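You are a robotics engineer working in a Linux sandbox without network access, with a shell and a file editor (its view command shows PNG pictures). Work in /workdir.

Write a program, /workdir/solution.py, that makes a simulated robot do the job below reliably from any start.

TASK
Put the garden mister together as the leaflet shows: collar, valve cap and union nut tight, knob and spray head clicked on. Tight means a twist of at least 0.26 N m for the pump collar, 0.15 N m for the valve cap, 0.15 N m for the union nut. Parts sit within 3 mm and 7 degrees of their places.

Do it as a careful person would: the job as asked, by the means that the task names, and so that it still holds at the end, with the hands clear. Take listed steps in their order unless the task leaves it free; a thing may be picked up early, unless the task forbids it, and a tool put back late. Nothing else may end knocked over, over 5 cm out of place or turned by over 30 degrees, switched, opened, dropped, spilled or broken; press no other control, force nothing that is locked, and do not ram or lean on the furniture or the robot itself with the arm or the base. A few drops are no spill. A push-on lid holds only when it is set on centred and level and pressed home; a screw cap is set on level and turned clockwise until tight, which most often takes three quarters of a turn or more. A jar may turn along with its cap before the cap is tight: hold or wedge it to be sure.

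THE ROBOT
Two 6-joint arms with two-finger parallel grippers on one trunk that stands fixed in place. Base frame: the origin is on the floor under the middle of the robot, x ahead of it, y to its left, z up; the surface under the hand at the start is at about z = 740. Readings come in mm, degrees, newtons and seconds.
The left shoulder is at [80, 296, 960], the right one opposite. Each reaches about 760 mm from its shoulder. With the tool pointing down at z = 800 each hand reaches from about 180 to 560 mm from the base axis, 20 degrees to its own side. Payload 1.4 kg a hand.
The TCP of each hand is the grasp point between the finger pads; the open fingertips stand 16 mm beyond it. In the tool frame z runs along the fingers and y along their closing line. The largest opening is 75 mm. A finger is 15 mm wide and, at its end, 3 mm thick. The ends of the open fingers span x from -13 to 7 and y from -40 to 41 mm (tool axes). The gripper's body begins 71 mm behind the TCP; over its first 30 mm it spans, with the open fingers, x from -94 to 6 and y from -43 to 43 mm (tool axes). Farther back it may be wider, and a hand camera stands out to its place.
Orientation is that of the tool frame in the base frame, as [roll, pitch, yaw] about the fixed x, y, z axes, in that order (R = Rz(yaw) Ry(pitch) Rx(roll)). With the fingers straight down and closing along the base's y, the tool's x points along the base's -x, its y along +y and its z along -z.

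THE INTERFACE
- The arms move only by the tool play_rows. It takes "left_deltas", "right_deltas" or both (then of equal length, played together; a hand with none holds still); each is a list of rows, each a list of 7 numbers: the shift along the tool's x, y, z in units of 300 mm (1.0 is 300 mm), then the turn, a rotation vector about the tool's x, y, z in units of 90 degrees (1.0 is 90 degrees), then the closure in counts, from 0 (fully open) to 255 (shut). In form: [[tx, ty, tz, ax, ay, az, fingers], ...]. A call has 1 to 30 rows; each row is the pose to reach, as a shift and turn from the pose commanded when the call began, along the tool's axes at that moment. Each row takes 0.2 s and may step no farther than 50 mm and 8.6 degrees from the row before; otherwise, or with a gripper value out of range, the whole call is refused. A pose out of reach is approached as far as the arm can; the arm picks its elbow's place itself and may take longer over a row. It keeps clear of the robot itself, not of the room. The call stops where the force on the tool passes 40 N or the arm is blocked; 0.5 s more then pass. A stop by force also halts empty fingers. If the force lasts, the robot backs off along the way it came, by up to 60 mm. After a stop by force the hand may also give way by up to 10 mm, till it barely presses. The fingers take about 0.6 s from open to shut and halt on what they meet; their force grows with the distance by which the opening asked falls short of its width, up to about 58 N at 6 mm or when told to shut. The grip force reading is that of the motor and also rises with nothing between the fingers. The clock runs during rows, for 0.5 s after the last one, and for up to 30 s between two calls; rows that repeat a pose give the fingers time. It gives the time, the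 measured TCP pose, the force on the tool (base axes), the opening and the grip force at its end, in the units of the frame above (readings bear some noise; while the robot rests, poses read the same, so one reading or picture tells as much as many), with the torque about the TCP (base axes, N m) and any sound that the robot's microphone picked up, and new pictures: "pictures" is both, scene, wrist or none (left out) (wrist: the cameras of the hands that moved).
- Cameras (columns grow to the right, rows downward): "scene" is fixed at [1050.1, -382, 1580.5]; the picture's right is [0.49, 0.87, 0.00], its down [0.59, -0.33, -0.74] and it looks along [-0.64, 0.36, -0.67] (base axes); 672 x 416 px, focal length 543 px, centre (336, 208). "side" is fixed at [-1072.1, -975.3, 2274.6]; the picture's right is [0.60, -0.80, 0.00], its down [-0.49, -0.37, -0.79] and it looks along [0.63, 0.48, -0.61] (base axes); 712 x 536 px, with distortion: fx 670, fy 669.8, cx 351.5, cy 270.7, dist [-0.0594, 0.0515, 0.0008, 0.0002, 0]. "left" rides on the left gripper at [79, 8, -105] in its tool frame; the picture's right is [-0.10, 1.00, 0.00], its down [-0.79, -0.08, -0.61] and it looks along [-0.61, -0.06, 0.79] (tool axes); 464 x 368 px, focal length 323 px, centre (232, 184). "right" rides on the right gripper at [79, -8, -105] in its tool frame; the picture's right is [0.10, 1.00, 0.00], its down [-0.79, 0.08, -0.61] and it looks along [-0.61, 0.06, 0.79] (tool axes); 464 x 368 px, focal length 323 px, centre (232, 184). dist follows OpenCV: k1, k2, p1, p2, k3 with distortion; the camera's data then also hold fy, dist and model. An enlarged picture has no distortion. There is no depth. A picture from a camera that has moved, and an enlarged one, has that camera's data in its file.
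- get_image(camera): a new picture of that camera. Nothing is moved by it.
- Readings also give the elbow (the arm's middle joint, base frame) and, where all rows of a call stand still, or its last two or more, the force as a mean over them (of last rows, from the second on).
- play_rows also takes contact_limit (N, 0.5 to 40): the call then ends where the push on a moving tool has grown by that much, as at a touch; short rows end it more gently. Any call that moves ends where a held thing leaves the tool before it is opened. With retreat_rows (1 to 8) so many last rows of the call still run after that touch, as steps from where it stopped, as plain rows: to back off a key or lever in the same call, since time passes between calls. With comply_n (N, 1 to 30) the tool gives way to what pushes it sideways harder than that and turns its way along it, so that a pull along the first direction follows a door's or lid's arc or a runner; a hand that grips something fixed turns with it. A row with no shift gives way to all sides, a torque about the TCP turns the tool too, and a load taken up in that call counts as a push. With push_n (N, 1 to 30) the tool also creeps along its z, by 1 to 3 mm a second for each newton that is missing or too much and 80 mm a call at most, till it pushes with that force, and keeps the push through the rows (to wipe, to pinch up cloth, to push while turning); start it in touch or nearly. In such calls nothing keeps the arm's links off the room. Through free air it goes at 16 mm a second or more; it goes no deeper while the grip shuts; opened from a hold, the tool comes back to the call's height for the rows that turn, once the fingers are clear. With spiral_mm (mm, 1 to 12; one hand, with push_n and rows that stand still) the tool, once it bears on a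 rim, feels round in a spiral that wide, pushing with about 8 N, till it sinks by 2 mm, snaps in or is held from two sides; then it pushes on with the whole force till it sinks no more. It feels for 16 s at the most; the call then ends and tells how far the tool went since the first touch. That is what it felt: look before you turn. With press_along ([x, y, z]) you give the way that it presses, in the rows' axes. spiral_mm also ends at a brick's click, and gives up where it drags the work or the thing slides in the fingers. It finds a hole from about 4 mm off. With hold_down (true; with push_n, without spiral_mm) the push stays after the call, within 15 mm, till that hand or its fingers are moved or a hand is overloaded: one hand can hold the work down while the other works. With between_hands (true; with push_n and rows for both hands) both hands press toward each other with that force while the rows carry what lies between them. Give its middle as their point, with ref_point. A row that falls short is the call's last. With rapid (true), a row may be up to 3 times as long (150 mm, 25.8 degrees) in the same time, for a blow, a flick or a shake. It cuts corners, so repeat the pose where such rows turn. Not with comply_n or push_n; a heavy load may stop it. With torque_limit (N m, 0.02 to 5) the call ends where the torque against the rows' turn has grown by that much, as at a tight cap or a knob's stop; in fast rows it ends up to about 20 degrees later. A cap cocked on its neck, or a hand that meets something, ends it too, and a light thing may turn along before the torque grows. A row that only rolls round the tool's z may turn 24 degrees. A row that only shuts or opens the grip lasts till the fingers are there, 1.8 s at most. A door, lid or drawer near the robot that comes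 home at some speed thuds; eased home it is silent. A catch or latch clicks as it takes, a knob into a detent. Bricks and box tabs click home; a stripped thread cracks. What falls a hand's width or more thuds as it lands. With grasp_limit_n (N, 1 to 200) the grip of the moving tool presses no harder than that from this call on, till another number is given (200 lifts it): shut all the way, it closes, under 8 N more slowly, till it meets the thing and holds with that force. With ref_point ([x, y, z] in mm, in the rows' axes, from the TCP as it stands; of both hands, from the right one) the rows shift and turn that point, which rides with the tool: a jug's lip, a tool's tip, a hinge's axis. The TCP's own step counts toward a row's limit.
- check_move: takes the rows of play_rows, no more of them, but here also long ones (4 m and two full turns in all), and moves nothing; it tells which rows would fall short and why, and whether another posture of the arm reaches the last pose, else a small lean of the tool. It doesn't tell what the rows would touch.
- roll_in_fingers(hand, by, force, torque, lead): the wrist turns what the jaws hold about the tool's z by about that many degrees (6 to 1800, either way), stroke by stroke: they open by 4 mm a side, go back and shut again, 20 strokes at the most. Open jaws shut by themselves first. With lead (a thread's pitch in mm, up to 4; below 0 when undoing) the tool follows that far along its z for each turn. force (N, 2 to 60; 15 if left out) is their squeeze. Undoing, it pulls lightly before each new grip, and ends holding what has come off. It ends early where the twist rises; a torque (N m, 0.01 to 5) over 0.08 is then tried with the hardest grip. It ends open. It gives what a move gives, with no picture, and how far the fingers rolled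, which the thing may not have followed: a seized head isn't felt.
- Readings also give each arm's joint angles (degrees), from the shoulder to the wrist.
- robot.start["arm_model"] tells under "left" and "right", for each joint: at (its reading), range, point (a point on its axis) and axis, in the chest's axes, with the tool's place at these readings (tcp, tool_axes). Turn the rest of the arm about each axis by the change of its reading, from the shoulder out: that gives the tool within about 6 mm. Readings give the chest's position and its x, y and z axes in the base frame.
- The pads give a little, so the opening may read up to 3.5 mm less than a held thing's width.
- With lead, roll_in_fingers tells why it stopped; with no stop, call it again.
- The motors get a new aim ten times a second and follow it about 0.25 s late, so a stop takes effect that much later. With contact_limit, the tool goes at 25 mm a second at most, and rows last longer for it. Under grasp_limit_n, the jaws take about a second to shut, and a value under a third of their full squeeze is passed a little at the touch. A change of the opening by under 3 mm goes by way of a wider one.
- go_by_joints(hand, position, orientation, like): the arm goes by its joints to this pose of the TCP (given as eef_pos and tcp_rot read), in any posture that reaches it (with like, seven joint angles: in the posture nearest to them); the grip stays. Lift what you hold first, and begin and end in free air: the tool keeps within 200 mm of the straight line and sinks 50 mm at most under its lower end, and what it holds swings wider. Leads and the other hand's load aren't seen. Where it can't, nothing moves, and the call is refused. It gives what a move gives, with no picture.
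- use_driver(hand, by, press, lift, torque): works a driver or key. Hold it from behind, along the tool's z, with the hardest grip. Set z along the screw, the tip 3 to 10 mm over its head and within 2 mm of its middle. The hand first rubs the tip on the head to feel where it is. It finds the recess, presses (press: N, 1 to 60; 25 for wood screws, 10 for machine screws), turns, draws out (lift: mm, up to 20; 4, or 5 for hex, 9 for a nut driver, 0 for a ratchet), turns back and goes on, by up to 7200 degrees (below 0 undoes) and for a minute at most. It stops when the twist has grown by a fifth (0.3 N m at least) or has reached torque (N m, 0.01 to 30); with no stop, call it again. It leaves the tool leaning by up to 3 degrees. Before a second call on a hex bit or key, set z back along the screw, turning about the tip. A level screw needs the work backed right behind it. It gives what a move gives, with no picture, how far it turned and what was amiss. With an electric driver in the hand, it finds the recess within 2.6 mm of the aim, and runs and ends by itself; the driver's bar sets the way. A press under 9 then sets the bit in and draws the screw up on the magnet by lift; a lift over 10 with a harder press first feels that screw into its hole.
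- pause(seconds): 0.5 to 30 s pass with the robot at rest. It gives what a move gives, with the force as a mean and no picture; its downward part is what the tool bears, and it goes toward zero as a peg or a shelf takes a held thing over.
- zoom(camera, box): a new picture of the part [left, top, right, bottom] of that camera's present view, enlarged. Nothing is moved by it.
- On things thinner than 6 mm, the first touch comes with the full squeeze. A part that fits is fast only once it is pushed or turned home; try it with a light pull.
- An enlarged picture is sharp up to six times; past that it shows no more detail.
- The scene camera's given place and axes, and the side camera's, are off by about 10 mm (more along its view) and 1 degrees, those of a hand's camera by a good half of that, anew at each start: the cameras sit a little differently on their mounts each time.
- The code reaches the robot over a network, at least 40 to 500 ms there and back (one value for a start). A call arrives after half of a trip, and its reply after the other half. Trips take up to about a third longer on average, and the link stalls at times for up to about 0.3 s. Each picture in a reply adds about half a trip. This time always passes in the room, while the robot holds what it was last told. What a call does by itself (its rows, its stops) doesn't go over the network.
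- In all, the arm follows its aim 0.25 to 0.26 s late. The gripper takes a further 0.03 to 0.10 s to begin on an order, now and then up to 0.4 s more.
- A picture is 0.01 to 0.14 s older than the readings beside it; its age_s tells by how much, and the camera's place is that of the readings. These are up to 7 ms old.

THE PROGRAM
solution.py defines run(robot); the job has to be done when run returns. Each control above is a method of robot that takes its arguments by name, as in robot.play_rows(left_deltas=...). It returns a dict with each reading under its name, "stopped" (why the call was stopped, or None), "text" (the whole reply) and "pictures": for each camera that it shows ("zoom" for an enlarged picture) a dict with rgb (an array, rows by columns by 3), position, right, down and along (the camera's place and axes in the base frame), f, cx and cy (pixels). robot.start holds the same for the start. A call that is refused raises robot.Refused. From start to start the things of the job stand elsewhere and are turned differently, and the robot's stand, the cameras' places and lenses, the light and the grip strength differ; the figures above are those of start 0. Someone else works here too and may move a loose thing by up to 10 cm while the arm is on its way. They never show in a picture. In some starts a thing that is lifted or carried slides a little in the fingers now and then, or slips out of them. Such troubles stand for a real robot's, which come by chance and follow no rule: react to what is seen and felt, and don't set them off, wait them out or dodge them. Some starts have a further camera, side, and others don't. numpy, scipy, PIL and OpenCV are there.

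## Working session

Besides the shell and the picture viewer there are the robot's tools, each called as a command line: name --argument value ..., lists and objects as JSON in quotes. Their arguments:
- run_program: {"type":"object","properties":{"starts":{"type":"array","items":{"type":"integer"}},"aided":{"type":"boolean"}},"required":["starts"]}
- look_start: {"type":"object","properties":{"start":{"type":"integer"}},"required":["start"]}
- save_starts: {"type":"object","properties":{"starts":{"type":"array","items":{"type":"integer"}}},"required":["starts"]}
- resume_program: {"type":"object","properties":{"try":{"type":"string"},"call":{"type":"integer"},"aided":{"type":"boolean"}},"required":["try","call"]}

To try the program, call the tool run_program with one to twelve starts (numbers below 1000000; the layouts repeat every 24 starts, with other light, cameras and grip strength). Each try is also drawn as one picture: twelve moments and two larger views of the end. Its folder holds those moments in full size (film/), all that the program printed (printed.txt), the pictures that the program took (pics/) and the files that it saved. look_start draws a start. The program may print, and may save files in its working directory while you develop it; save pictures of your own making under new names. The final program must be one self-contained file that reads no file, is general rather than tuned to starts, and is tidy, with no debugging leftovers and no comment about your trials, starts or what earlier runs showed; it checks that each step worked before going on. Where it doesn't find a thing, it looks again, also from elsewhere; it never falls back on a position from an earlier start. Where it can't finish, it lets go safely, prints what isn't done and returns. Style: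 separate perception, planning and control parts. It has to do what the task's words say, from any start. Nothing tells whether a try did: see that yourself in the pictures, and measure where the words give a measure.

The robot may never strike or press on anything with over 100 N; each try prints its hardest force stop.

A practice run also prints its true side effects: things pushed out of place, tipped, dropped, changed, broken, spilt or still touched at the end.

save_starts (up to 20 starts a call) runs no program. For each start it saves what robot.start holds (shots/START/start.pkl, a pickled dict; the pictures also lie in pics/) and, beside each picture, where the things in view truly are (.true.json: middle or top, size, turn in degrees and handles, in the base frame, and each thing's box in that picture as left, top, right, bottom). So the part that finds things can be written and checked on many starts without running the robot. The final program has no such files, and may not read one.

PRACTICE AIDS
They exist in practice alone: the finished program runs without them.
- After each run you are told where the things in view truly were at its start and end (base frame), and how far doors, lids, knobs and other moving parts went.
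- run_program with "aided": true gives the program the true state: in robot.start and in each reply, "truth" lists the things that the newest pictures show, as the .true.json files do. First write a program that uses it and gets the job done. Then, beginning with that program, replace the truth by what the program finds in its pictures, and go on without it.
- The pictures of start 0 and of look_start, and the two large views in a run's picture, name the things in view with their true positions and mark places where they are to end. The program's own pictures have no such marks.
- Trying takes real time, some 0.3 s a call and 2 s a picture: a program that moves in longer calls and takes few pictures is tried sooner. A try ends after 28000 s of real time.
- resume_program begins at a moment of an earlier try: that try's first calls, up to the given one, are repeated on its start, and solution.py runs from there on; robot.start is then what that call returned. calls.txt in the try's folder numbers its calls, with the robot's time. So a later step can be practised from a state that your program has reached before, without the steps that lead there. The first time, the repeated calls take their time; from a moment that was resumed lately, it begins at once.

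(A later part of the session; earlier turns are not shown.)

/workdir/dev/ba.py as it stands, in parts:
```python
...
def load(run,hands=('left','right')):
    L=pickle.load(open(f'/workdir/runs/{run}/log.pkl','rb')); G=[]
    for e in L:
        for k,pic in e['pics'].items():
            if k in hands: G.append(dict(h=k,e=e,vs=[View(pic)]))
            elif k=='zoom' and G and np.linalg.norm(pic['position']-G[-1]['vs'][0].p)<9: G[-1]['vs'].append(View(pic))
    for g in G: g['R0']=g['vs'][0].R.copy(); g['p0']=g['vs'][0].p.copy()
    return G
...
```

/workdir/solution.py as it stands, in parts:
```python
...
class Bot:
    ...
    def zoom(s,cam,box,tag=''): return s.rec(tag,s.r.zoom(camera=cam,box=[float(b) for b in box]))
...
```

```bash
cd /workdir; mkdir -p src
cat > build.sh <<'E'
#!/bin/bash
# usage: build.sh [dev files appended]
cd /workdir; cat src/*.py > lib.py; cat lib.py "$@" > solution.py; python3 -m py_compile solution.py
E
chmod +x build.sh
cat > src/a_geometry.py <<'E'
"""Assembles the garden mister with two arms and their hand cameras.

Lengths are in mm and angles in radians unless a name says otherwise. A pose is a 4 x 4 matrix.
The file runs from models (parts, arms) over perception and planning to control and the job itself.
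"""
from dataclasses import dataclass, field

import cv2
import numpy as np
from scipy.spatial import ConvexHull
from scipy.spatial.transform import Rotation

# ======================================================================================
# Geometry
# ======================================================================================

DEG = np.pi / 180
UP = np.array([0.0, 0.0, 1.0])
HANDS = ("left", "right")
TABLE_Z = 740.0
TRAY_Z = 744.0


class Trouble(Exception):
    """A step did not work out."""


def unit(v):
    return v / np.linalg.norm(v, axis=-1, keepdims=True)


def wrap(angle):
    return (angle + np.pi) % (2 * np.pi) - np.pi


def bearing(v):
    return np.arctan2(v[..., 1], v[..., 0])


def heading(angle):
    return np.stack([np.cos(angle), np.sin(angle), np.zeros_like(angle)], -1)


def rotation(vector):
    return Rotation.from_rotvec(vector).as_matrix()


def rotation_vector(matrix):
    return Rotation.from_matrix(matrix).as_rotvec()


def about(axis, angle):
    """Rotation matrices about coordinate axis 0, 1 or 2, for any array of angles."""
    angle = np.asarray(angle, float)
    i, j = (axis + 1) % 3, (axis + 2) % 3
    out = np.zeros(angle.shape + (3, 3))
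    out[..., axis, axis] = 1
    out[..., i, i] = out[..., j, j] = np.cos(angle)
    out[..., j, i] = np.sin(angle)
    out[..., i, j] = -np.sin(angle)
    return out


def pose(position=(0, 0, 0), rot=np.eye(3)):
    position = np.asarray(position, float)
    out = np.zeros(np.broadcast_shapes(position.shape[:-1], rot.shape[:-2]) + (4, 4))
    out[..., :3, :3], out[..., :3, 3], out[..., 3, 3] = rot, position, 1
    return out


def invert(T):
    return np.linalg.inv(T)


def apply(T, points):
    """Points (..., n, 3) or one point (3,), carried by the pose or poses T."""
    points = np.asarray(points, float)
    if points.ndim == 1:
        return T[..., :3, :3] @ points + T[..., :3, 3]
    return points @ np.swapaxes(T[..., :3, :3], -1, -2) + T[..., None, :3, 3]


def shifted(T, shift):
    return pose(shift) @ T


def turned(T, vector, centre):
    """T turned by a rotation vector about a point, both in the base frame."""
    R = rotation(vector)
    return pose(centre - R @ centre, R) @ T


def blend(A, B, fractions):
    """Poses on the straight way from A to B."""
    t = np.asarray(fractions, float)[:, None]
    turn = rotation_vector(A[:3, :3].T @ B[:3, :3])
    return pose(A[:3, 3] + t * (B[:3, 3] - A[:3, 3]), A[:3, :3] @ rotation(t * turn))


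def distance(A, B):
    """Shift and turn between two poses."""
    return np.linalg.norm(A[:3, 3] - B[:3, 3]), np.linalg.norm(rotation_vector(A[:3, :3].T @ B[:3, :3]))


def lean(axis):
    """The rotation vector that tips the vertical onto an axis."""
    return np.cross(UP, axis)


def hand_rotation(yaw, tilt):
    """Tool axes with the camera's side facing away from `yaw` and the fingers tilted towards it."""
    return about(2, yaw) @ about(1, -np.asarray(tilt, float)) @ np.diag([-1.0, 1.0, -1.0])


E
cat > src/c_arm.py <<'E'
# ======================================================================================
# Model of the arms and hands
# ======================================================================================

SHOULDER_OFFSET, UPPER_ARM, FOREARM, WRIST_LINK = 20.0, 264.0, 252.24, 74.0
ELBOW_STRAIGHT = 13.8 * DEG
WRIST_IN_TOOL = np.array([-44.02, 0.0, -166.25])
JOINT_LOW = np.array([-100, -70, 26, -86, -75, -114]) * DEG
JOINT_HIGH = np.array([100, 112, 168, 86, 75, 114]) * DEG
FULL_OPENING = 75.0

# Edges of a finger that its own camera sees against the background, as (x, distance from the pad, z).
FINGER_EDGES = ([(6.5, 2.7, 16), (6.5, 6.9, -7.5)], [(6.5, 0, 16), (-3.5, 0, 16), (-22, 0, -2), (-40, 0, -17)])
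# Convex pieces of a finger, in the same terms.
FINGER_PIECES = (
    [(7, 0, 16.3), (7, 3, 16.3), (-4, 0, 16.3), (-4, 3, 16.3), (7, 0, -8), (7, 7.3, -8), (-29, 0, -8), (-29, 7.3, -8)],
    [(7, 0, -8), (7, 7.3, -8), (-29, 0, -8), (-29, 7.3, -8), (7, 0, -46), (7, 26, -46), (-50, 0, -23),
     (-50, 15, -23), (-50, 0, -46), (-50, 26, -46)],
    [(-50, 0, -23), (-50, 15, -23), (-94, 0, -33), (-94, 20, -33), (-50, 0, -46), (-50, 26, -46), (-94, 0, -46),
     (-94, 26, -46)],
    [(x, y, z) for x in (-94, 7) for y in (0, 26) for z in (-46, -62)],
)
# Boxes of the rest of the hand: rails, motor and wrist, camera stalk.
HAND_BOXES = (((-94, 7), (-46, 46), (-92, -48)), ((-94, -10), (-34, 34), (-250, -92)), ((-10, 80), (-14, 14), (-128, -112)))
CAMERA_HOUSING = [(x, y, z) for x in (-16, 16) for y in (-16, 16) for z in (-32, 1)]


def arm_base(hand):
    return np.array([60.0, 300.0 if hand == "left" else -300.0, 960.0])


def forward(hand, q):
    """Tool poses for joint angles (..., 6)."""
    swing, q2, q3, q4, q5, q6 = np.moveaxis(q, -1, 0)
    upper = np.pi / 2 - q2
    fore = upper - q3 + ELBOW_STRAIGHT
    pitch = np.pi - q2 - q3 - q4
    out = SHOULDER_OFFSET + UPPER_ARM * np.cos(upper) + FOREARM * np.cos(fore) + WRIST_LINK * np.sin(pitch)
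    up = UPPER_ARM * np.sin(upper) + FOREARM * np.sin(fore) - WRIST_LINK * np.cos(pitch)
    wrist = arm_base(hand) + np.stack([out * np.cos(swing), out * np.sin(swing), up], -1)
    R = about(2, swing) @ about(1, -pitch) @ about(0, q5) @ hand_rotation(q6, 0)
    return pose(wrist - R @ WRIST_IN_TOOL, R)


def inverse(hand, T):
    """Joint angles for tool poses. Out of reach, the elbow comes out straight."""
    wrist = apply(T, WRIST_IN_TOOL) - arm_base(hand)
    swing = bearing(wrist)
    R = about(2, -swing) @ T[..., :3, :3]
    pitch = np.arctan2(R[..., 0, 2], -R[..., 2, 2])
    q5 = np.arcsin(np.clip(R[..., 1, 2], -1, 1))
    rest = about(0, -q5) @ about(1, pitch) @ R
    q6 = np.arctan2(-rest[..., 1, 0], -rest[..., 0, 0])
    out = np.hypot(wrist[..., 0], wrist[..., 1]) - SHOULDER_OFFSET - WRIST_LINK * np.sin(pitch)
    up = wrist[..., 2] + WRIST_LINK * np.cos(pitch)
    bend = np.arccos(np.clip((out ** 2 + up ** 2 - UPPER_ARM ** 2 - FOREARM ** 2) / (2 * UPPER_ARM * FOREARM), -1, 1))
    upper = np.arctan2(up, out) + np.arctan2(FOREARM * np.sin(bend), UPPER_ARM + FOREARM * np.cos(bend))
    q2, q3 = np.pi / 2 - upper, bend + ELBOW_STRAIGHT
    return np.stack([swing, q2, q3, wrap(np.pi - q2 - q3 - pitch), q5, q6], -1)


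def nominal_mount(hand):
    """The hand camera (right, down, along) in the tool frame."""
    s = 1.0 if hand == "left" else -1.0
    axes = np.array([[-0.098 * s, 0.9952, 0], [-0.7871, -0.0774 * s, -0.612], [-0.6091, -0.06 * s, 0.7908]]).T
    return pose([79.4, 8 * s, -105], Rotation.from_matrix(axes).as_matrix())


def finger_points(points, side, opening):
    points = np.array(points, float)
    points[:, 1] = side * (points[:, 1] + opening / 2)
    return points


def hand_pieces(hand, opening):
    """Corner points of the convex pieces of a hand, in the tool frame, fingers first."""
    pieces = [finger_points(p, side, opening) for p in FINGER_PIECES for side in (-1, 1)]
    pieces += [np.array([(x, y, z) for x in xs for y in ys for z in zs], float) for xs, ys, zs in HAND_BOXES]
    return pieces + [apply(nominal_mount(hand), CAMERA_HOUSING)]


class ArmModel:
    """Turns the pose that the motors read into the true one, and back.

    The errors are: six joint zeros, a shift of the base, the seat of the hand (shift, turn) and three sags.
    """

    ERROR_SPREAD = np.r_[np.array([1, 1.2, 1.2, 4, 2, 1.5]) * DEG, 18, 8, 6, [1.5] * 3, [0.4 * DEG] * 3, [0.5 * DEG] * 3]

    def __init__(self, hand):
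        self.hand = hand
        self.errors = np.zeros(len(self.ERROR_SPREAD))
        self.mount = nominal_mount(hand)

    @staticmethod
    def _joint_errors(q, errors):
        fore = np.sin(q[..., 1] + q[..., 2] - ELBOW_STRAIGHT)
        loads = np.stack([np.sin(q[..., 1]) + 0.7 * fore - 1, fore - 1, np.sin(q[..., 1:4].sum(-1))], -1)
        return errors[:6] + (errors[15:] * loads) @ np.eye(6)[1:4]

    @staticmethod
    def _seat(errors):
        return pose(errors[9:12], rotation(errors[12:15]))

    def tool(self, q, errors=None):
        """The true tool pose at read joint angles."""
        e = self.errors if errors is None else errors
        return pose(e[6:9]) @ forward(self.hand, q + self._joint_errors(q, e)) @ self._seat(e)

    def joints(self, T):
        """The joint angles to be read when the tool is truly at T."""
        e = self.errors
        true = inverse(self.hand, pose(-e[6:9]) @ T @ invert(self._seat(e)))
        return true - self._joint_errors(true - e[:6], e)

    def slack(self, T):
        """How far the joints stay from their limits at tool poses T; below zero where out of reach."""
        q = self.joints(T)
        miss = np.linalg.norm(self.tool(q)[..., :3, 3] - T[..., :3, 3], axis=-1)
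        return np.where(miss < 0.5, np.minimum(q - JOINT_LOW, JOINT_HIGH - q).min(-1), -1.0)


E
cat > dev/e5.py <<'E'
import pickle
def run(robot):
    last=robot.start; log=[]
    def read(h): return pose(last[h+'_eef_pos'],Rotation.from_euler('xyz',last[h+'_tcp_rot'],degrees=True).as_matrix())
    def move(goal,grip,**kw):
        nonlocal last
        T0={h:read(h) for h in goal}; q0={h:inverse(h,T0[h]) for h in goal}; q1={h:inverse(h,goal[h]) for h in goal}
        n=int(np.ceil(max(max(np.abs(q1[h]-q0[h]).max()/(4.5*DEG),distance(T0[h],goal[h])[1]/(6*DEG),1) for h in goal)))
        rows={}
        for h in goal:
            Ts=invert(T0[h])@forward(h,q0[h]+np.minimum(1,np.arange(1,n+3)/n)[:,None]*(q1[h]-q0[h]))
            rows[h+'_deltas']=np.c_[Ts[:,:3,3]/300,rotation_vector(Ts[:,:3,:3])/(np.pi/2),np.full(n+2,grip)].tolist()
        last=robot.play_rows(**rows,**kw)
        if last['stopped'] or 'reach' in last['text']: print([l for l in last['text'].split('\n') if 'reach' in l],last['stopped'])
        return last
    def P(h,az,r,z,tilt,dy=0):
        s=1 if h=='left' else -1; p=arm_base(h)+r*heading(np.array(s*az*DEG)); p[2]=z
        return pose(p,hand_rotation(s*(az+dy)*DEG,tilt*DEG))
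    move({h:shifted(read(h),[0,0,max(0,980-read(h)[2,3])]) for h in HANDS},0)
    def rec(r,hands):
        for h in hands:
            log.append(dict(h=h,state={k:v for k,v in r.items() if k not in('pictures','text')},pic=r['pictures'][h]))
    views=[(25,230,1010,0,0),(20,400,1010,10,0),(-15,400,1010,10,5),(-15,210,1010,0,0),(-42,260,1010,0,10)]
    for k,v in enumerate(views):
        r=move({h:P(h,*v) for h in HANDS},0 if k in(0,3) else 255,pictures='wrist'); rec(r,HANDS)
        if k in(0,3):
            for h in HANDS: log.append(dict(h=h,fingers=True,state=log[-1]['state'],pic=robot.zoom(camera=h,box=[110,100,354,293])['pictures']['zoom']))
    for h in HANDS:
        r=move({h:P(h,-35,450,1030,15,15)},255,pictures='wrist'); rec(r,[h]); move({h:P(h,*views[3])},255)
    pickle.dump(dict(log=log,truth=robot.start['truth']),open('log.pkl','wb'))
E
./build.sh dev/e5.py; python3 - <<'E'
from lib import *
import pickle
d=pickle.load(open('shots/9/start.pkl','rb'))
for h in HANDS:
    T=pose(d[h+'_eef_pos'],Rotation.from_euler('xyz',d[h+'_tcp_rot'],degrees=True).as_matrix()); q=inverse(h,T); print((q/DEG).round(1),np.abs(forward(h,q)-T).max())
    q=np.random.uniform(JOINT_LOW,JOINT_HIGH,(5,6))*.6+[0,0,.5,0,0,0]; print(np.abs(inverse(h,forward(h,q))-q).max(1))
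    c=d['pictures'][h]; print((invert(T)@pose(c['position'],np.c_[c['right'],c['down'],c['along']])-nominal_mount(h)).round(3)[:3].ravel())
c=pickle.load(open('shots/0/start.pkl','rb'))['pictures']['scene']
for uv in [(105,228),(457,108),(250,175)]:
    r=c['along']+c['right']*(uv[0]-336)/c['f']+c['down']*(uv[1]-208)/c['f']; print((c['position']+r*(893-c['position'][2])/r[2]).round())
E
```

```text
[-9.6  4.8 92.6 82.4 -0.3  9.5] 1.1368683772161603e-13
[2.22044605e-16 8.88178420e-16 3.05311332e-16 2.10942375e-15
 7.77156117e-16]
[-0.001  0.    -0.     0.452 -0.    -0.001 -0.001  0.513  0.    -0.
 -0.     0.575]
[-0.  27.2 92.7 59.8 -0.3  0.2] 3.3306690738754696e-16
[4.44089210e-16 7.77156117e-16 4.99600361e-16 6.66133815e-16
 3.33066907e-16]
[-0.     0.001 -0.001 -0.023  0.    -0.001  0.     0.53  -0.    -0.001
 -0.001  0.221]
[ 236. -404.  893.]
[227. 404. 893.]
[ 222. -117.  893.]
```

run_program --starts '[0,1,2,3,4,5,6,7,8,9,10,11]' --aided true

```text
start 0: the program ran to its end; ended at 33 s after 14 calls; force stops 0; side effects: none; picture: runs/009_start0/film.png
truly, at the start (base frame, mm): garden mister tank middle [437.0, 165.0, 811.0], turned 14.0 degrees; neck seal middle [398.0, 380.0, 748.0], turned -152.0 degrees; pump barrel middle [611.0, 451.0, 794.0], turned -40.0 degrees; pump plunger middle [537.0, 342.0, 811.0], turned -30.0 degrees; guide bush middle [649.0, 89.0, 752.0], turned -76.0 degrees; valve pin middle [339.0, -218.0, 763.0], turned -21.0 degrees; valve spring middle [337.0, -287.0, 754.0], turned -162.0 degrees; dip tube middle [575.0, -157.0, 802.0], turned -88.0 degrees; riser pipe middle [519.0, -6.0, 777.0], turned -99.0 degrees; pump collar middle [368.0, 455.0, 759.0], turned -85.0 degrees; pump knob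 middle [404.0, 289.0, 759.0], turned -97.0 degrees; valve cap middle [364.0, 27.0, 751.0], turned -81.0 degrees; union nut middle [506.0, -314.0, 757.0], turned 148.0 degrees; spray head middle [460.0, -218.0, 759.0], turned 119.0 degrees; parts tray middle [477.0, 408.0, 746.0], turned -85.0 degrees; parts tray middle [478.0, -231.0, 757.0], turned -88.0 degrees
truly, at the end (base frame, mm): garden mister tank middle [437.0, 165.0, 811.0], turned 14.0 degrees; neck seal middle [398.0, 380.0, 748.0], turned -152.0 degrees; pump barrel middle [611.0, 451.0, 794.0], turned -40.0 degrees; pump plunger middle [537.0, 342.0, 811.0], turned -30.0 degrees; guide bush middle [649.0, 89.0, 752.0], turned -76.0 degrees; valve pin middle [339.0, -218.0, 763.0], turned -21.0 degrees; valve spring middle [337.0, -287.0, 754.0], turned -162.0 degrees; dip tube middle [575.0, -157.0, 802.0], turned -88.0 degrees; riser pipe middle [519.0, -6.0, 777.0], turned -99.0 degrees; pump collar middle [368.0, 455.0, 759.0], turned -85.0 degrees; pump knob middle [404.0, 289.0, 759.0], turned -97.0 degrees; valve cap middle [364.0, 27.0, 751.0], turned -81.0 degrees; union nut middle [506.0, -314.0, 757.0], turned 148.0 degrees; spray head middle [460.0, -218.0, 759.0], turned 119.0 degrees; parts tray middle [478.0, -231.0, 757.0], turned -88.0 degrees; parts tray middle [477.0, 408.0, 746.0], turned -85.0 degrees
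['left hand out of reach, approached as far as the arm can: row 7 (row 7: joint 4 at its end (1 is at the shoulder); short by 15.0 mm and 1.0 degrees)'] None
['right hand out of reach, approached as far as the arm can: row 6 (row 6: joint 4 at its end (1 is at the shoulder); short by 8.0 mm and 0.0 degrees)'] None

start 1: the program ran to its end; ended at 36 s after 14 calls; force stops 0; side effects: none; picture: runs/009_start1/film.png
truly, at the start (base frame, mm): garden mister tank middle [585.0, -3.0, 811.0], turned -78.0 degrees; neck seal middle [373.0, 171.0, 744.0], turned -173.0 degrees; pump barrel middle [426.0, 275.0, 794.0], turned -87.0 degrees; pump plunger middle [396.0, 104.0, 808.0], turned 147.0 degrees; guide bush middle [612.0, 498.0, 752.0], turned -20.0 degrees; valve pin middle [433.0, -66.0, 759.0], turned -114.0 degrees; valve spring middle [445.0, -171.0, 754.0], turned 118.0 degrees; dip tube middle [635.0, -220.0, 802.0], turned -90.0 degrees; riser pipe middle [451.0, 122.0, 777.0], turned -14.0 degrees; pump collar middle [407.0, 435.0, 759.0], turned -46.0 degrees; pump knob middle [490.0, 190.0, 755.0], turned -111.0 degrees; valve cap middle [379.0, 13.0, 751.0], turned 139.0 degrees; union nut middle [528.0, -482.0, 753.0], turned -30.0 degrees; spray head middle [803.0, -273.0, 755.0], turned -150.0 degrees; parts tray middle [535.0, -290.0, 757.0], turned -90.0 degrees; parts tray middle [535.0, 340.0, 746.0], turned -90.0 degrees
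truly, at the end (base frame, mm): garden mister tank middle [585.0, -3.0, 811.0], turned -78.0 degrees; neck seal middle [373.0, 171.0, 744.0], turned -173.0 degrees; pump barrel middle [426.0, 275.0, 794.0], turned -87.0 degrees; pump plunger middle [396.0, 104.0, 808.0], turned 147.0 degrees; guide bush middle [612.0, 498.0, 752.0], turned -20.0 degrees; valve pin middle [433.0, -66.0, 759.0], turned -114.0 degrees; valve spring middle [445.0, -171.0, 754.0], turned 118.0 degrees; dip tube middle [635.0, -220.0, 802.0], turned -90.0 degrees; riser pipe middle [451.0, 122.0, 777.0], turned -14.0 degrees; pump collar middle [407.0, 435.0, 759.0], turned -46.0 degrees; pump knob middle [490.0, 190.0, 755.0], turned -111.0 degrees; valve cap middle [379.0, 13.0, 751.0], turned 139.0 degrees; union nut middle [528.0, -482.0, 753.0], turned -30.0 degrees; spray head middle [803.0, -273.0, 755.0], turned -150.0 degrees; parts tray middle [535.0, -290.0, 757.0], turned -90.0 degrees; parts tray middle [535.0, 340.0, 746.0], turned -90.0 degrees
['left hand out of reach, approached as far as the arm can: row 8 (row 8: joint 4 at its end (1 is at the shoulder); short by 13.0 mm and 1.0 degrees)'] None
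['right hand out of reach, approached as far as the arm can: row 7 (row 7: joint 4 at its end (1 is at the shoulder); short by 7.0 mm and 0.0 degrees)'] None

start 2: the program ran to its end; ended at 27 s after 14 calls; force stops 0; side effects: none; picture: runs/009_start2/film.png
truly, at the start (base frame, mm): garden mister tank middle [518.0, -31.0, 811.0], turned -85.0 degrees; neck seal middle [551.0, 233.0, 748.0], turned 152.0 degrees; pump barrel middle [433.0, 473.0, 790.0], turned -135.0 degrees; pump plunger middle [391.0, 303.0, 811.0], turned 125.0 degrees; guide bush middle [336.0, -40.0, 752.0], turned -175.0 degrees; valve pin middle [358.0, -111.0, 759.0], turned -105.0 degrees; valve spring middle [385.0, -36.0, 750.0], turned 85.0 degrees; dip tube middle [585.0, -270.0, 802.0], turned -90.0 degrees; riser pipe middle [472.0, -188.0, 777.0], turned 29.0 degrees; pump collar middle [353.0, 61.0, 755.0], turned 77.0 degrees; pump knob middle [306.0, 327.0, 755.0], turned 17.0 degrees; valve cap middle [679.0, -488.0, 751.0], turned 5.0 degrees; union nut middle [482.0, -420.0, 757.0], turned 58.0 degrees; spray head middle [537.0, -416.0, 759.0], turned -157.0 degrees; parts tray middle [485.0, -340.0, 757.0], turned -90.0 degrees; parts tray middle [485.0, 290.0, 746.0], turned -90.0 degrees
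truly, at the end (base frame, mm): garden mister tank middle [518.0, -31.0, 811.0], turned -85.0 degrees; neck seal middle [551.0, 233.0, 748.0], turned 152.0 degrees; pump barrel middle [433.0, 473.0, 790.0], turned -135.0 degrees; pump plunger middle [391.0, 303.0, 811.0], turned 125.0 degrees; guide bush middle [336.0, -40.0, 752.0], turned -175.0 degrees; valve pin middle [358.0, -111.0, 759.0], turned -105.0 degrees; valve spring middle [385.0, -36.0, 750.0], turned 85.0 degrees; dip tube middle [585.0, -270.0, 802.0], turned -90.0 degrees; riser pipe middle [472.0, -188.0, 777.0], turned 29.0 degrees; pump collar middle [353.0, 61.0, 755.0], turned 77.0 degrees; pump knob middle [306.0, 327.0, 755.0], turned 17.0 degrees; valve cap middle [679.0, -488.0, 751.0], turned 5.0 degrees; union nut middle [482.0, -420.0, 757.0], turned 58.0 degrees; spray head middle [537.0, -416.0, 759.0], turned -157.0 degrees; parts tray middle [485.0, 290.0, 746.0], turned -90.0 degrees; parts tray middle [485.0, -340.0, 757.0], turned -90.0 degrees
['left hand out of reach, approached as far as the arm can: row 7 (row 7: joint 4 at its end (1 is at the shoulder); short by 8.0 mm and 0.0 degrees)'] None
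['right hand out of reach, approached as far as the arm can: row 7 (row 7: joint 4 at its end (1 is at the shoulder); short by 12.0 mm and 1.0 degrees)'] None

start 3: the program ran to its end; ended at 26 s after 14 calls; force stops 0; side effects: none; picture: runs/009_start3/film.png
truly, at the start (base frame, mm): garden mister tank middle [504.0, 45.0, 811.0], turned 98.0 degrees; neck seal middle [365.0, 228.0, 744.0], turned -113.0 degrees; pump barrel middle [338.0, 521.0, 794.0], turned 172.0 degrees; pump plunger middle [508.0, 470.0, 811.0], turned 96.0 degrees; guide bush middle [324.0, 33.0, 752.0], turned 166.0 degrees; valve pin middle [376.0, 154.0, 759.0], turned -47.0 degrees; valve spring middle [588.0, -222.0, 754.0], turned 118.0 degrees; dip tube middle [596.0, -182.0, 802.0], turned -92.0 degrees; riser pipe middle [480.0, -222.0, 781.0], turned -178.0 degrees; pump collar middle [364.0, 378.0, 759.0], turned 150.0 degrees; pump knob middle [504.0, 239.0, 755.0], turned 85.0 degrees; valve cap middle [293.0, -258.0, 751.0], turned 167.0 degrees; union nut middle [298.0, -59.0, 753.0], turned -103.0 degrees; spray head middle [526.0, -153.0, 759.0], turned 163.0 degrees; parts tray middle [494.0, -249.0, 757.0], turned -92.0 degrees; parts tray middle [477.0, 439.0, 746.0], turned -85.0 degrees
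truly, at the end (base frame, mm): garden mister tank middle [504.0, 45.0, 811.0], turned 98.0 degrees; neck seal middle [365.0, 228.0, 744.0], turned -113.0 degrees; pump barrel middle [338.0, 521.0, 794.0], turned 172.0 degrees; pump plunger middle [508.0, 470.0, 811.0], turned 96.0 degrees; guide bush middle [324.0, 33.0, 752.0], turned 166.0 degrees; valve pin middle [376.0, 154.0, 759.0], turned -47.0 degrees; valve spring middle [588.0, -222.0, 754.0], turned 118.0 degrees; dip tube middle [596.0, -182.0, 802.0], turned -92.0 degrees; riser pipe middle [480.0, -222.0, 781.0], turned -178.0 degrees; pump collar middle [364.0, 378.0, 759.0], turned 150.0 degrees; pump knob middle [504.0, 239.0, 755.0], turned 85.0 degrees; valve cap middle [293.0, -258.0, 751.0], turned 167.0 degrees; union nut middle [298.0, -59.0, 753.0], turned -103.0 degrees; spray head middle [526.0, -153.0, 759.0], turned 163.0 degrees; parts tray middle [494.0, -249.0, 757.0], turned -92.0 degrees; parts tray middle [477.0, 439.0, 746.0], turned -85.0 degrees
['left hand out of reach, approached as far as the arm can: row 8 (row 8: joint 4 at its end (1 is at the shoulder); short by 13.0 mm and 1.0 degrees)'] None
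['right hand out of reach, approached as far as the arm can: row 7 (row 7: joint 4 at its end (1 is at the shoulder); short by 8.0 mm and 0.0 degrees)'] None

start 4: the program ran to its end; ended at 27 s after 14 calls; force stops 0; side effects: none; picture: runs/009_start4/film.png
truly, at the start (base frame, mm): garden mister tank middle [460.0, 42.0, 811.0], turned 52.0 degrees; neck seal middle [434.0, 319.0, 748.0], turned 69.0 degrees; pump barrel middle [601.0, 433.0, 794.0], turned -12.0 degrees; pump plunger middle [531.0, 361.0, 811.0], turned -141.0 degrees; guide bush middle [276.0, 100.0, 752.0], turned -140.0 degrees; valve pin middle [381.0, -208.0, 763.0], turned -129.0 degrees; valve spring middle [311.0, 173.0, 750.0], turned 40.0 degrees; dip tube middle [535.0, -220.0, 802.0], turned -90.0 degrees; riser pipe middle [466.0, -316.0, 781.0], turned 9.0 degrees; pump collar middle [343.0, 417.0, 759.0], turned -80.0 degrees; pump knob middle [390.0, 533.0, 755.0], turned -63.0 degrees; valve cap middle [469.0, -484.0, 751.0], turned -74.0 degrees; union nut middle [505.0, -382.0, 757.0], turned -124.0 degrees; spray head middle [516.0, -132.0, 755.0], turned -125.0 degrees; parts tray middle [435.0, -290.0, 757.0], turned -90.0 degrees; parts tray middle [466.0, 384.0, 746.0], turned -91.0 degrees
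truly, at the end (base frame, mm): garden mister tank middle [460.0, 42.0, 811.0], turned 52.0 degrees; neck seal middle [434.0, 319.0, 748.0], turned 69.0 degrees; pump barrel middle [601.0, 433.0, 794.0], turned -12.0 degrees; pump plunger middle [531.0, 361.0, 811.0], turned -141.0 degrees; guide bush middle [276.0, 100.0, 752.0], turned -140.0 degrees; valve pin middle [381.0, -208.0, 763.0], turned -129.0 degrees; valve spring middle [311.0, 173.0, 750.0], turned 40.0 degrees; dip tube middle [535.0, -220.0, 802.0], turned -90.0 degrees; riser pipe middle [466.0, -316.0, 781.0], turned 9.0 degrees; pump collar middle [343.0, 417.0, 759.0], turned -80.0 degrees; pump knob middle [390.0, 533.0, 755.0], turned -63.0 degrees; valve cap middle [469.0, -484.0, 751.0], turned -74.0 degrees; union nut middle [505.0, -382.0, 757.0], turned -124.0 degrees; spray head middle [516.0, -132.0, 755.0], turned -125.0 degrees; parts tray middle [435.0, -290.0, 757.0], turned -90.0 degrees; parts tray middle [466.0, 384.0, 746.0], turned -91.0 degrees
['left hand out of reach, approached as far as the arm can: row 7 (row 7: joint 4 at its end (1 is at the shoulder); short by 12.0 mm and 1.0 degrees)'] None
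['right hand out of reach, approached as far as the arm can: row 8 (row 8: joint 4 at its end (1 is at the shoulder); short by 14.0 mm and 1.0 degrees)'] None

start 5: the program ran to its end; ended at 28 s after 14 calls; force stops 0; side effects: none; picture: runs/009_start5/film.png
truly, at the start (base frame, mm): garden mister tank middle [552.0, -38.0, 811.0], turned 74.0 degrees; neck seal middle [337.0, 277.0, 748.0], turned -16.0 degrees; pump barrel middle [615.0, 220.0, 794.0], turned -152.0 degrees; pump plunger middle [456.0, 299.0, 811.0], turned 176.0 degrees; guide bush middle [394.0, 22.0, 752.0], turned -152.0 degrees; valve pin middle [643.0, -506.0, 759.0], turned -40.0 degrees; valve spring middle [291.0, -270.0, 750.0], turned -66.0 degrees; dip tube middle [585.0, -270.0, 802.0], turned -90.0 degrees; riser pipe middle [469.0, -223.0, 781.0], turned -166.0 degrees; pump collar middle [515.0, 393.0, 759.0], turned 64.0 degrees; pump knob middle [461.0, 188.0, 759.0], turned -16.0 degrees; valve cap middle [378.0, -52.0, 751.0], turned -44.0 degrees; union nut middle [548.0, -324.0, 757.0], turned 173.0 degrees; spray head middle [406.0, -397.0, 759.0], turned 117.0 degrees; parts tray middle [485.0, -340.0, 757.0], turned -90.0 degrees; parts tray middle [473.0, 297.0, 746.0], turned -90.0 degrees
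truly, at the end (base frame, mm): garden mister tank middle [552.0, -38.0, 811.0], turned 74.0 degrees; neck seal middle [337.0, 277.0, 748.0], turned -16.0 degrees; pump barrel middle [615.0, 220.0, 794.0], turned -152.0 degrees; pump plunger middle [456.0, 299.0, 811.0], turned 176.0 degrees; guide bush middle [394.0, 22.0, 752.0], turned -152.0 degrees; valve pin middle [643.0, -506.0, 759.0], turned -40.0 degrees; valve spring middle [291.0, -270.0, 750.0], turned -66.0 degrees; dip tube middle [585.0, -270.0, 802.0], turned -90.0 degrees; riser pipe middle [469.0, -223.0, 781.0], turned -166.0 degrees; pump collar middle [515.0, 393.0, 759.0], turned 64.0 degrees; pump knob middle [461.0, 188.0, 759.0], turned -16.0 degrees; valve cap middle [378.0, -52.0, 751.0], turned -44.0 degrees; union nut middle [548.0, -324.0, 757.0], turned 173.0 degrees; spray head middle [406.0, -397.0, 759.0], turned 117.0 degrees; parts tray middle [473.0, 297.0, 746.0], turned -90.0 degrees; parts tray middle [485.0, -340.0, 757.0], turned -90.0 degrees
['left hand out of reach, approached as far as the arm can: row 8 (row 8: joint 4 at its end (1 is at the shoulder); short by 13.0 mm and 1.0 degrees)'] None
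['right hand out of reach, approached as far as the arm can: row 8 (row 8: joint 4 at its end (1 is at the shoulder); short by 13.0 mm and 1.0 degrees)'] None

start 6: the program ran to its end; ended at 27 s after 14 calls; force stops 0; side effects: none; picture: runs/009_start6/film.png
truly, at the start (base frame, mm): garden mister tank middle [568.0, 52.0, 811.0], turned -91.0 degrees; neck seal middle [458.0, 197.0, 744.0], turned -87.0 degrees; pump barrel middle [701.0, 366.0, 794.0], turned -76.0 degrees; pump plunger middle [673.0, -65.0, 808.0], turned -170.0 degrees; guide bush middle [445.0, 342.0, 756.0], turned -72.0 degrees; valve pin middle [582.0, -349.0, 763.0], turned 21.0 degrees; valve spring middle [404.0, -256.0, 750.0], turned 108.0 degrees; dip tube middle [685.0, -170.0, 802.0], turned -90.0 degrees; riser pipe middle [433.0, -354.0, 781.0], turned 1.0 degrees; pump collar middle [499.0, 509.0, 759.0], turned 46.0 degrees; pump knob middle [510.0, 317.0, 759.0], turned 49.0 degrees; valve cap middle [446.0, -272.0, 755.0], turned 2.0 degrees; union nut middle [480.0, -349.0, 757.0], turned 131.0 degrees; spray head middle [446.0, -172.0, 759.0], turned -135.0 degrees; parts tray middle [585.0, -240.0, 757.0], turned -90.0 degrees; parts tray middle [573.0, 414.0, 746.0], turned -93.0 degrees
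truly, at the end (base frame, mm): garden mister tank middle [568.0, 52.0, 811.0], turned -91.0 degrees; neck seal middle [458.0, 197.0, 744.0], turned -87.0 degrees; pump barrel middle [701.0, 366.0, 794.0], turned -76.0 degrees; pump plunger middle [673.0, -65.0, 808.0], turned -170.0 degrees; guide bush middle [445.0, 342.0, 756.0], turned -72.0 degrees; valve pin middle [582.0, -349.0, 763.0], turned 21.0 degrees; valve spring middle [404.0, -256.0, 750.0], turned 108.0 degrees; dip tube middle [685.0, -170.0, 802.0], turned -90.0 degrees; riser pipe middle [433.0, -354.0, 781.0], turned 1.0 degrees; pump collar middle [499.0, 509.0, 759.0], turned 46.0 degrees; pump knob middle [510.0, 317.0, 759.0], turned 49.0 degrees; valve cap middle [446.0, -272.0, 755.0], turned 2.0 degrees; union nut middle [480.0, -349.0, 757.0], turned 131.0 degrees; spray head middle [446.0, -172.0, 759.0], turned -135.0 degrees; parts tray middle [585.0, -240.0, 757.0], turned -90.0 degrees; parts tray middle [573.0, 414.0, 746.0], turned -93.0 degrees
['left hand out of reach, approached as far as the arm can: row 7 (row 7: joint 4 at its end (1 is at the shoulder); short by 14.0 mm and 1.0 degrees)'] None
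['right hand out of reach, approached as far as the arm can: row 8 (row 8: joint 4 at its end (1 is at the shoulder); short by 14.0 mm and 1.0 degrees)'] None

start 7: the program ran to its end; ended at 29 s after 14 calls; force stops 0; side effects: none; picture: runs/009_start7/film.png
truly, at the start (base frame, mm): garden mister tank middle [532.0, 22.0, 811.0], turned -172.0 degrees; neck seal middle [329.0, 62.0, 744.0], turned -148.0 degrees; pump barrel middle [587.0, 220.0, 790.0], turned 3.0 degrees; pump plunger middle [299.0, 196.0, 808.0], turned -19.0 degrees; guide bush middle [492.0, 504.0, 756.0], turned -39.0 degrees; valve pin middle [374.0, -330.0, 763.0], turned -33.0 degrees; valve spring middle [439.0, -417.0, 750.0], turned 93.0 degrees; dip tube middle [574.0, -152.0, 802.0], turned -88.0 degrees; riser pipe middle [305.0, -15.0, 777.0], turned 80.0 degrees; pump collar middle [366.0, 427.0, 759.0], turned -111.0 degrees; pump knob middle [570.0, 523.0, 759.0], turned 13.0 degrees; valve cap middle [561.0, -251.0, 755.0], turned 95.0 degrees; union nut middle [539.0, -325.0, 757.0], turned -168.0 degrees; spray head middle [448.0, -324.0, 759.0], turned 116.0 degrees; parts tray middle [482.0, 405.0, 746.0], turned -88.0 degrees; parts tray middle [476.0, -226.0, 757.0], turned -88.0 degrees
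truly, at the end (base frame, mm): garden mister tank middle [532.0, 22.0, 811.0], turned -172.0 degrees; neck seal middle [329.0, 62.0, 744.0], turned -148.0 degrees; pump barrel middle [587.0, 220.0, 790.0], turned 3.0 degrees; pump plunger middle [299.0, 196.0, 808.0], turned -19.0 degrees; guide bush middle [492.0, 504.0, 756.0], turned -39.0 degrees; valve pin middle [374.0, -330.0, 763.0], turned -33.0 degrees; valve spring middle [439.0, -417.0, 750.0], turned 93.0 degrees; dip tube middle [574.0, -152.0, 802.0], turned -88.0 degrees; riser pipe middle [305.0, -15.0, 777.0], turned 80.0 degrees; pump collar middle [366.0, 427.0, 759.0], turned -111.0 degrees; pump knob middle [570.0, 523.0, 759.0], turned 13.0 degrees; valve cap middle [561.0, -251.0, 755.0], turned 95.0 degrees; union nut middle [539.0, -325.0, 757.0], turned -168.0 degrees; spray head middle [448.0, -324.0, 759.0], turned 116.0 degrees; parts tray middle [476.0, -226.0, 757.0], turned -88.0 degrees; parts tray middle [482.0, 405.0, 746.0], turned -88.0 degrees
['left hand out of reach, approached as far as the arm can: row 7 (row 7: joint 4 at its end (1 is at the shoulder); short by 10.0 mm and 1.0 degrees)'] None
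['right hand out of reach, approached as far as the arm can: row 8 (row 8: joint 4 at its end (1 is at the shoulder); short by 14.0 mm and 1.0 degrees)'] None

start 8: the program ran to its end; ended at 25 s after 14 calls; force stops 0; side effects: none; picture: runs/009_start8/film.png
truly, at the start (base frame, mm): garden mister tank middle [509.0, -25.0, 811.0], turned -89.0 degrees; neck seal middle [400.0, 279.0, 748.0], turned -31.0 degrees; pump barrel middle [557.0, 331.0, 794.0], turned 145.0 degrees; pump plunger middle [568.0, 228.0, 811.0], turned -36.0 degrees; guide bush middle [626.0, 429.0, 752.0], turned 169.0 degrees; valve pin middle [457.0, -446.0, 763.0], turned -64.0 degrees; valve spring middle [274.0, 31.0, 750.0], turned 141.0 degrees; dip tube middle [525.0, -309.0, 802.0], turned -85.0 degrees; riser pipe middle [357.0, 16.0, 777.0], turned 151.0 degrees; pump collar middle [310.0, 304.0, 759.0], turned -168.0 degrees; pump knob middle [405.0, 368.0, 759.0], turned -101.0 degrees; valve cap middle [297.0, -326.0, 755.0], turned -92.0 degrees; union nut middle [407.0, -9.0, 753.0], turned -150.0 degrees; spray head middle [292.0, -69.0, 755.0], turned 101.0 degrees; parts tray middle [431.0, -388.0, 757.0], turned -85.0 degrees; parts tray middle [422.0, 281.0, 746.0], turned -91.0 degrees
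truly, at the end (base frame, mm): garden mister tank middle [509.0, -25.0, 811.0], turned -89.0 degrees; neck seal middle [400.0, 279.0, 748.0], turned -31.0 degrees; pump barrel middle [557.0, 331.0, 794.0], turned 145.0 degrees; pump plunger middle [568.0, 228.0, 811.0], turned -36.0 degrees; guide bush middle [626.0, 429.0, 752.0], turned 169.0 degrees; valve pin middle [457.0, -446.0, 763.0], turned -64.0 degrees; valve spring middle [274.0, 31.0, 750.0], turned 141.0 degrees; dip tube middle [525.0, -309.0, 802.0], turned -85.0 degrees; riser pipe middle [357.0, 16.0, 777.0], turned 151.0 degrees; pump collar middle [310.0, 304.0, 759.0], turned -168.0 degrees; pump knob middle [405.0, 368.0, 759.0], turned -101.0 degrees; valve cap middle [297.0, -326.0, 755.0], turned -92.0 degrees; union nut middle [407.0, -9.0, 753.0], turned -150.0 degrees; spray head middle [292.0, -69.0, 755.0], turned 101.0 degrees; parts tray middle [422.0, 281.0, 746.0], turned -91.0 degrees; parts tray middle [431.0, -388.0, 757.0], turned -85.0 degrees
['left hand out of reach, approached as far as the arm can: row 7 (row 7: joint 4 at its end (1 is at the shoulder); short by 8.0 mm and 0.0 degrees)'] None
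['right hand out of reach, approached as far as the arm can: row 7 (row 7: joint 4 at its end (1 is at the shoulder); short by 14.0 mm and 1.0 degrees)'] None

start 9: the program ran to its end; ended at 27 s after 14 calls; force stops 0; side effects: none; picture: runs/009_start9/film.png
truly, at the start (base frame, mm): garden mister tank middle [528.0, 47.0, 811.0], turned -83.0 degrees; neck seal middle [348.0, 323.0, 748.0], turned -76.0 degrees; pump barrel middle [546.0, 236.0, 790.0], turned 126.0 degrees; pump plunger middle [399.0, 191.0, 808.0], turned -32.0 degrees; guide bush middle [372.0, 112.0, 752.0], turned -130.0 degrees; valve pin middle [302.0, -278.0, 759.0], turned -62.0 degrees; valve spring middle [313.0, 191.0, 750.0], turned -11.0 degrees; dip tube middle [591.0, -199.0, 802.0], turned -91.0 degrees; riser pipe middle [545.0, -326.0, 781.0], turned 139.0 degrees; pump collar middle [389.0, 454.0, 759.0], turned 78.0 degrees; pump knob middle [532.0, 564.0, 755.0], turned 102.0 degrees; valve cap middle [445.0, -158.0, 755.0], turned -73.0 degrees; union nut middle [379.0, -78.0, 753.0], turned -62.0 degrees; spray head middle [348.0, -326.0, 759.0], turned -176.0 degrees; parts tray middle [490.0, -267.0, 757.0], turned -91.0 degrees; parts tray middle [463.0, 417.0, 746.0], turned -91.0 degrees
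truly, at the end (base frame, mm): garden mister tank middle [528.0, 47.0, 811.0], turned -83.0 degrees; neck seal middle [348.0, 323.0, 748.0], turned -76.0 degrees; pump barrel middle [546.0, 236.0, 790.0], turned 126.0 degrees; pump plunger middle [399.0, 191.0, 808.0], turned -32.0 degrees; guide bush middle [372.0, 112.0, 752.0], turned -130.0 degrees; valve pin middle [302.0, -278.0, 759.0], turned -62.0 degrees; valve spring middle [313.0, 191.0, 750.0], turned -11.0 degrees; dip tube middle [591.0, -199.0, 802.0], turned -91.0 degrees; riser pipe middle [545.0, -326.0, 781.0], turned 139.0 degrees; pump collar middle [389.0, 454.0, 759.0], turned 78.0 degrees; pump knob middle [532.0, 564.0, 755.0], turned 102.0 degrees; valve cap middle [445.0, -158.0, 755.0], turned -73.0 degrees; union nut middle [379.0, -78.0, 753.0], turned -62.0 degrees; spray head middle [348.0, -326.0, 759.0], turned -176.0 degrees; parts tray middle [490.0, -267.0, 757.0], turned -91.0 degrees; parts tray middle [463.0, 417.0, 746.0], turned -91.0 degrees
['left hand out of reach, approached as far as the arm can: row 7 (row 7: joint 4 at its end (1 is at the shoulder); short by 7.0 mm and 0.0 degrees)'] None
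['right hand out of reach, approached as far as the arm can: row 8 (row 8: joint 4 at its end (1 is at the shoulder); short by 13.0 mm and 1.0 degrees)'] None

start 10: the program ran to its end; ended at 28 s after 14 calls; force stops 0; side effects: none; picture: runs/009_start10/film.png
truly, at the start (base frame, mm): garden mister tank middle [479.0, 29.0, 811.0], turned 155.0 degrees; neck seal middle [531.0, 433.0, 748.0], turned -101.0 degrees; pump barrel middle [628.0, 397.0, 794.0], turned -81.0 degrees; pump plunger middle [658.0, 77.0, 808.0], turned -132.0 degrees; guide bush middle [554.0, 363.0, 756.0], turned -75.0 degrees; valve pin middle [514.0, -130.0, 759.0], turned -147.0 degrees; valve spring middle [373.0, -137.0, 750.0], turned -29.0 degrees; dip tube middle [615.0, -229.0, 802.0], turned -88.0 degrees; riser pipe middle [457.0, -117.0, 777.0], turned 57.0 degrees; pump collar middle [491.0, 277.0, 759.0], turned 77.0 degrees; pump knob middle [785.0, 340.0, 755.0], turned 69.0 degrees; valve cap middle [663.0, -321.0, 755.0], turned 76.0 degrees; union nut middle [373.0, -220.0, 757.0], turned 35.0 degrees; spray head middle [554.0, -225.0, 759.0], turned -7.0 degrees; parts tray middle [523.0, 365.0, 746.0], turned -92.0 degrees; parts tray middle [518.0, -303.0, 757.0], turned -88.0 degrees
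truly, at the end (base frame, mm): garden mister tank middle [479.0, 29.0, 811.0], turned 155.0 degrees; neck seal middle [531.0, 433.0, 748.0], turned -101.0 degrees; pump barrel middle [628.0, 397.0, 794.0], turned -81.0 degrees; pump plunger middle [658.0, 77.0, 808.0], turned -132.0 degrees; guide bush middle [554.0, 363.0, 756.0], turned -75.0 degrees; valve pin middle [514.0, -130.0, 759.0], turned -147.0 degrees; valve spring middle [373.0, -137.0, 750.0], turned -29.0 degrees; dip tube middle [615.0, -229.0, 802.0], turned -88.0 degrees; riser pipe middle [457.0, -117.0, 777.0], turned 57.0 degrees; pump collar middle [491.0, 277.0, 759.0], turned 77.0 degrees; pump knob middle [785.0, 340.0, 755.0], turned 69.0 degrees; valve cap middle [663.0, -321.0, 755.0], turned 76.0 degrees; union nut middle [373.0, -220.0, 757.0], turned 35.0 degrees; spray head middle [554.0, -225.0, 759.0], turned -7.0 degrees; parts tray middle [518.0, -303.0, 757.0], turned -88.0 degrees; parts tray middle [523.0, 365.0, 746.0], turned -92.0 degrees
['left hand out of reach, approached as far as the arm can: row 8 (row 8: joint 4 at its end (1 is at the shoulder); short by 13.0 mm and 1.0 degrees)'] None
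['right hand out of reach, approached as far as the arm can: row 7 (row 7: joint 4 at its end (1 is at the shoulder); short by 14.0 mm and 1.0 degrees)'] None

start 11: the program ran to its end; ended at 26 s after 14 calls; force stops 0; side effects: none; picture: runs/009_start11/film.png
truly, at the start (base frame, mm): garden mister tank middle [455.0, 101.0, 811.0], turned -93.0 degrees; neck seal middle [331.0, 174.0, 744.0], turned -27.0 degrees; pump barrel middle [586.0, 340.0, 794.0], turned -74.0 degrees; pump plunger middle [566.0, 237.0, 808.0], turned -27.0 degrees; guide bush middle [662.0, 63.0, 752.0], turned 160.0 degrees; valve pin middle [367.0, -319.0, 763.0], turned 85.0 degrees; valve spring middle [321.0, -147.0, 754.0], turned -68.0 degrees; dip tube middle [564.0, -150.0, 802.0], turned -87.0 degrees; riser pipe middle [352.0, -41.0, 777.0], turned -121.0 degrees; pump collar middle [379.0, 493.0, 759.0], turned -91.0 degrees; pump knob middle [307.0, 265.0, 755.0], turned 102.0 degrees; valve cap middle [373.0, -394.0, 751.0], turned 31.0 degrees; union nut middle [532.0, -305.0, 757.0], turned -27.0 degrees; spray head middle [629.0, -175.0, 759.0], turned 92.0 degrees; parts tray middle [468.0, -225.0, 757.0], turned -87.0 degrees; parts tray middle [485.0, 401.0, 746.0], turned -87.0 degrees
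truly, at the end (base frame, mm): garden mister tank middle [455.0, 101.0, 811.0], turned -93.0 degrees; neck seal middle [331.0, 174.0, 744.0], turned -27.0 degrees; pump barrel middle [586.0, 340.0, 794.0], turned -74.0 degrees; pump plunger middle [566.0, 237.0, 808.0], turned -27.0 degrees; guide bush middle [662.0, 63.0, 752.0], turned 160.0 degrees; valve pin middle [367.0, -319.0, 763.0], turned 85.0 degrees; valve spring middle [321.0, -147.0, 754.0], turned -68.0 degrees; dip tube middle [564.0, -150.0, 802.0], turned -87.0 degrees; riser pipe middle [352.0, -41.0, 777.0], turned -121.0 degrees; pump collar middle [379.0, 493.0, 759.0], turned -91.0 degrees; pump knob middle [307.0, 265.0, 755.0], turned 102.0 degrees; valve cap middle [373.0, -394.0, 751.0], turned 31.0 degrees; union nut middle [532.0, -305.0, 757.0], turned -27.0 degrees; spray head middle [629.0, -175.0, 759.0], turned 92.0 degrees; parts tray middle [468.0, -225.0, 757.0], turned -87.0 degrees; parts tray middle [485.0, 401.0, 746.0], turned -87.0 degrees
['left hand out of reach, approached as far as the arm can: row 7 (row 7: joint 4 at its end (1 is at the shoulder); short by 14.0 mm and 1.0 degrees)'] None
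['right hand out of reach, approached as far as the arm can: row 7 (row 7: joint 4 at its end (1 is at the shoulder); short by 8.0 mm and 0.0 degrees)'] None
```

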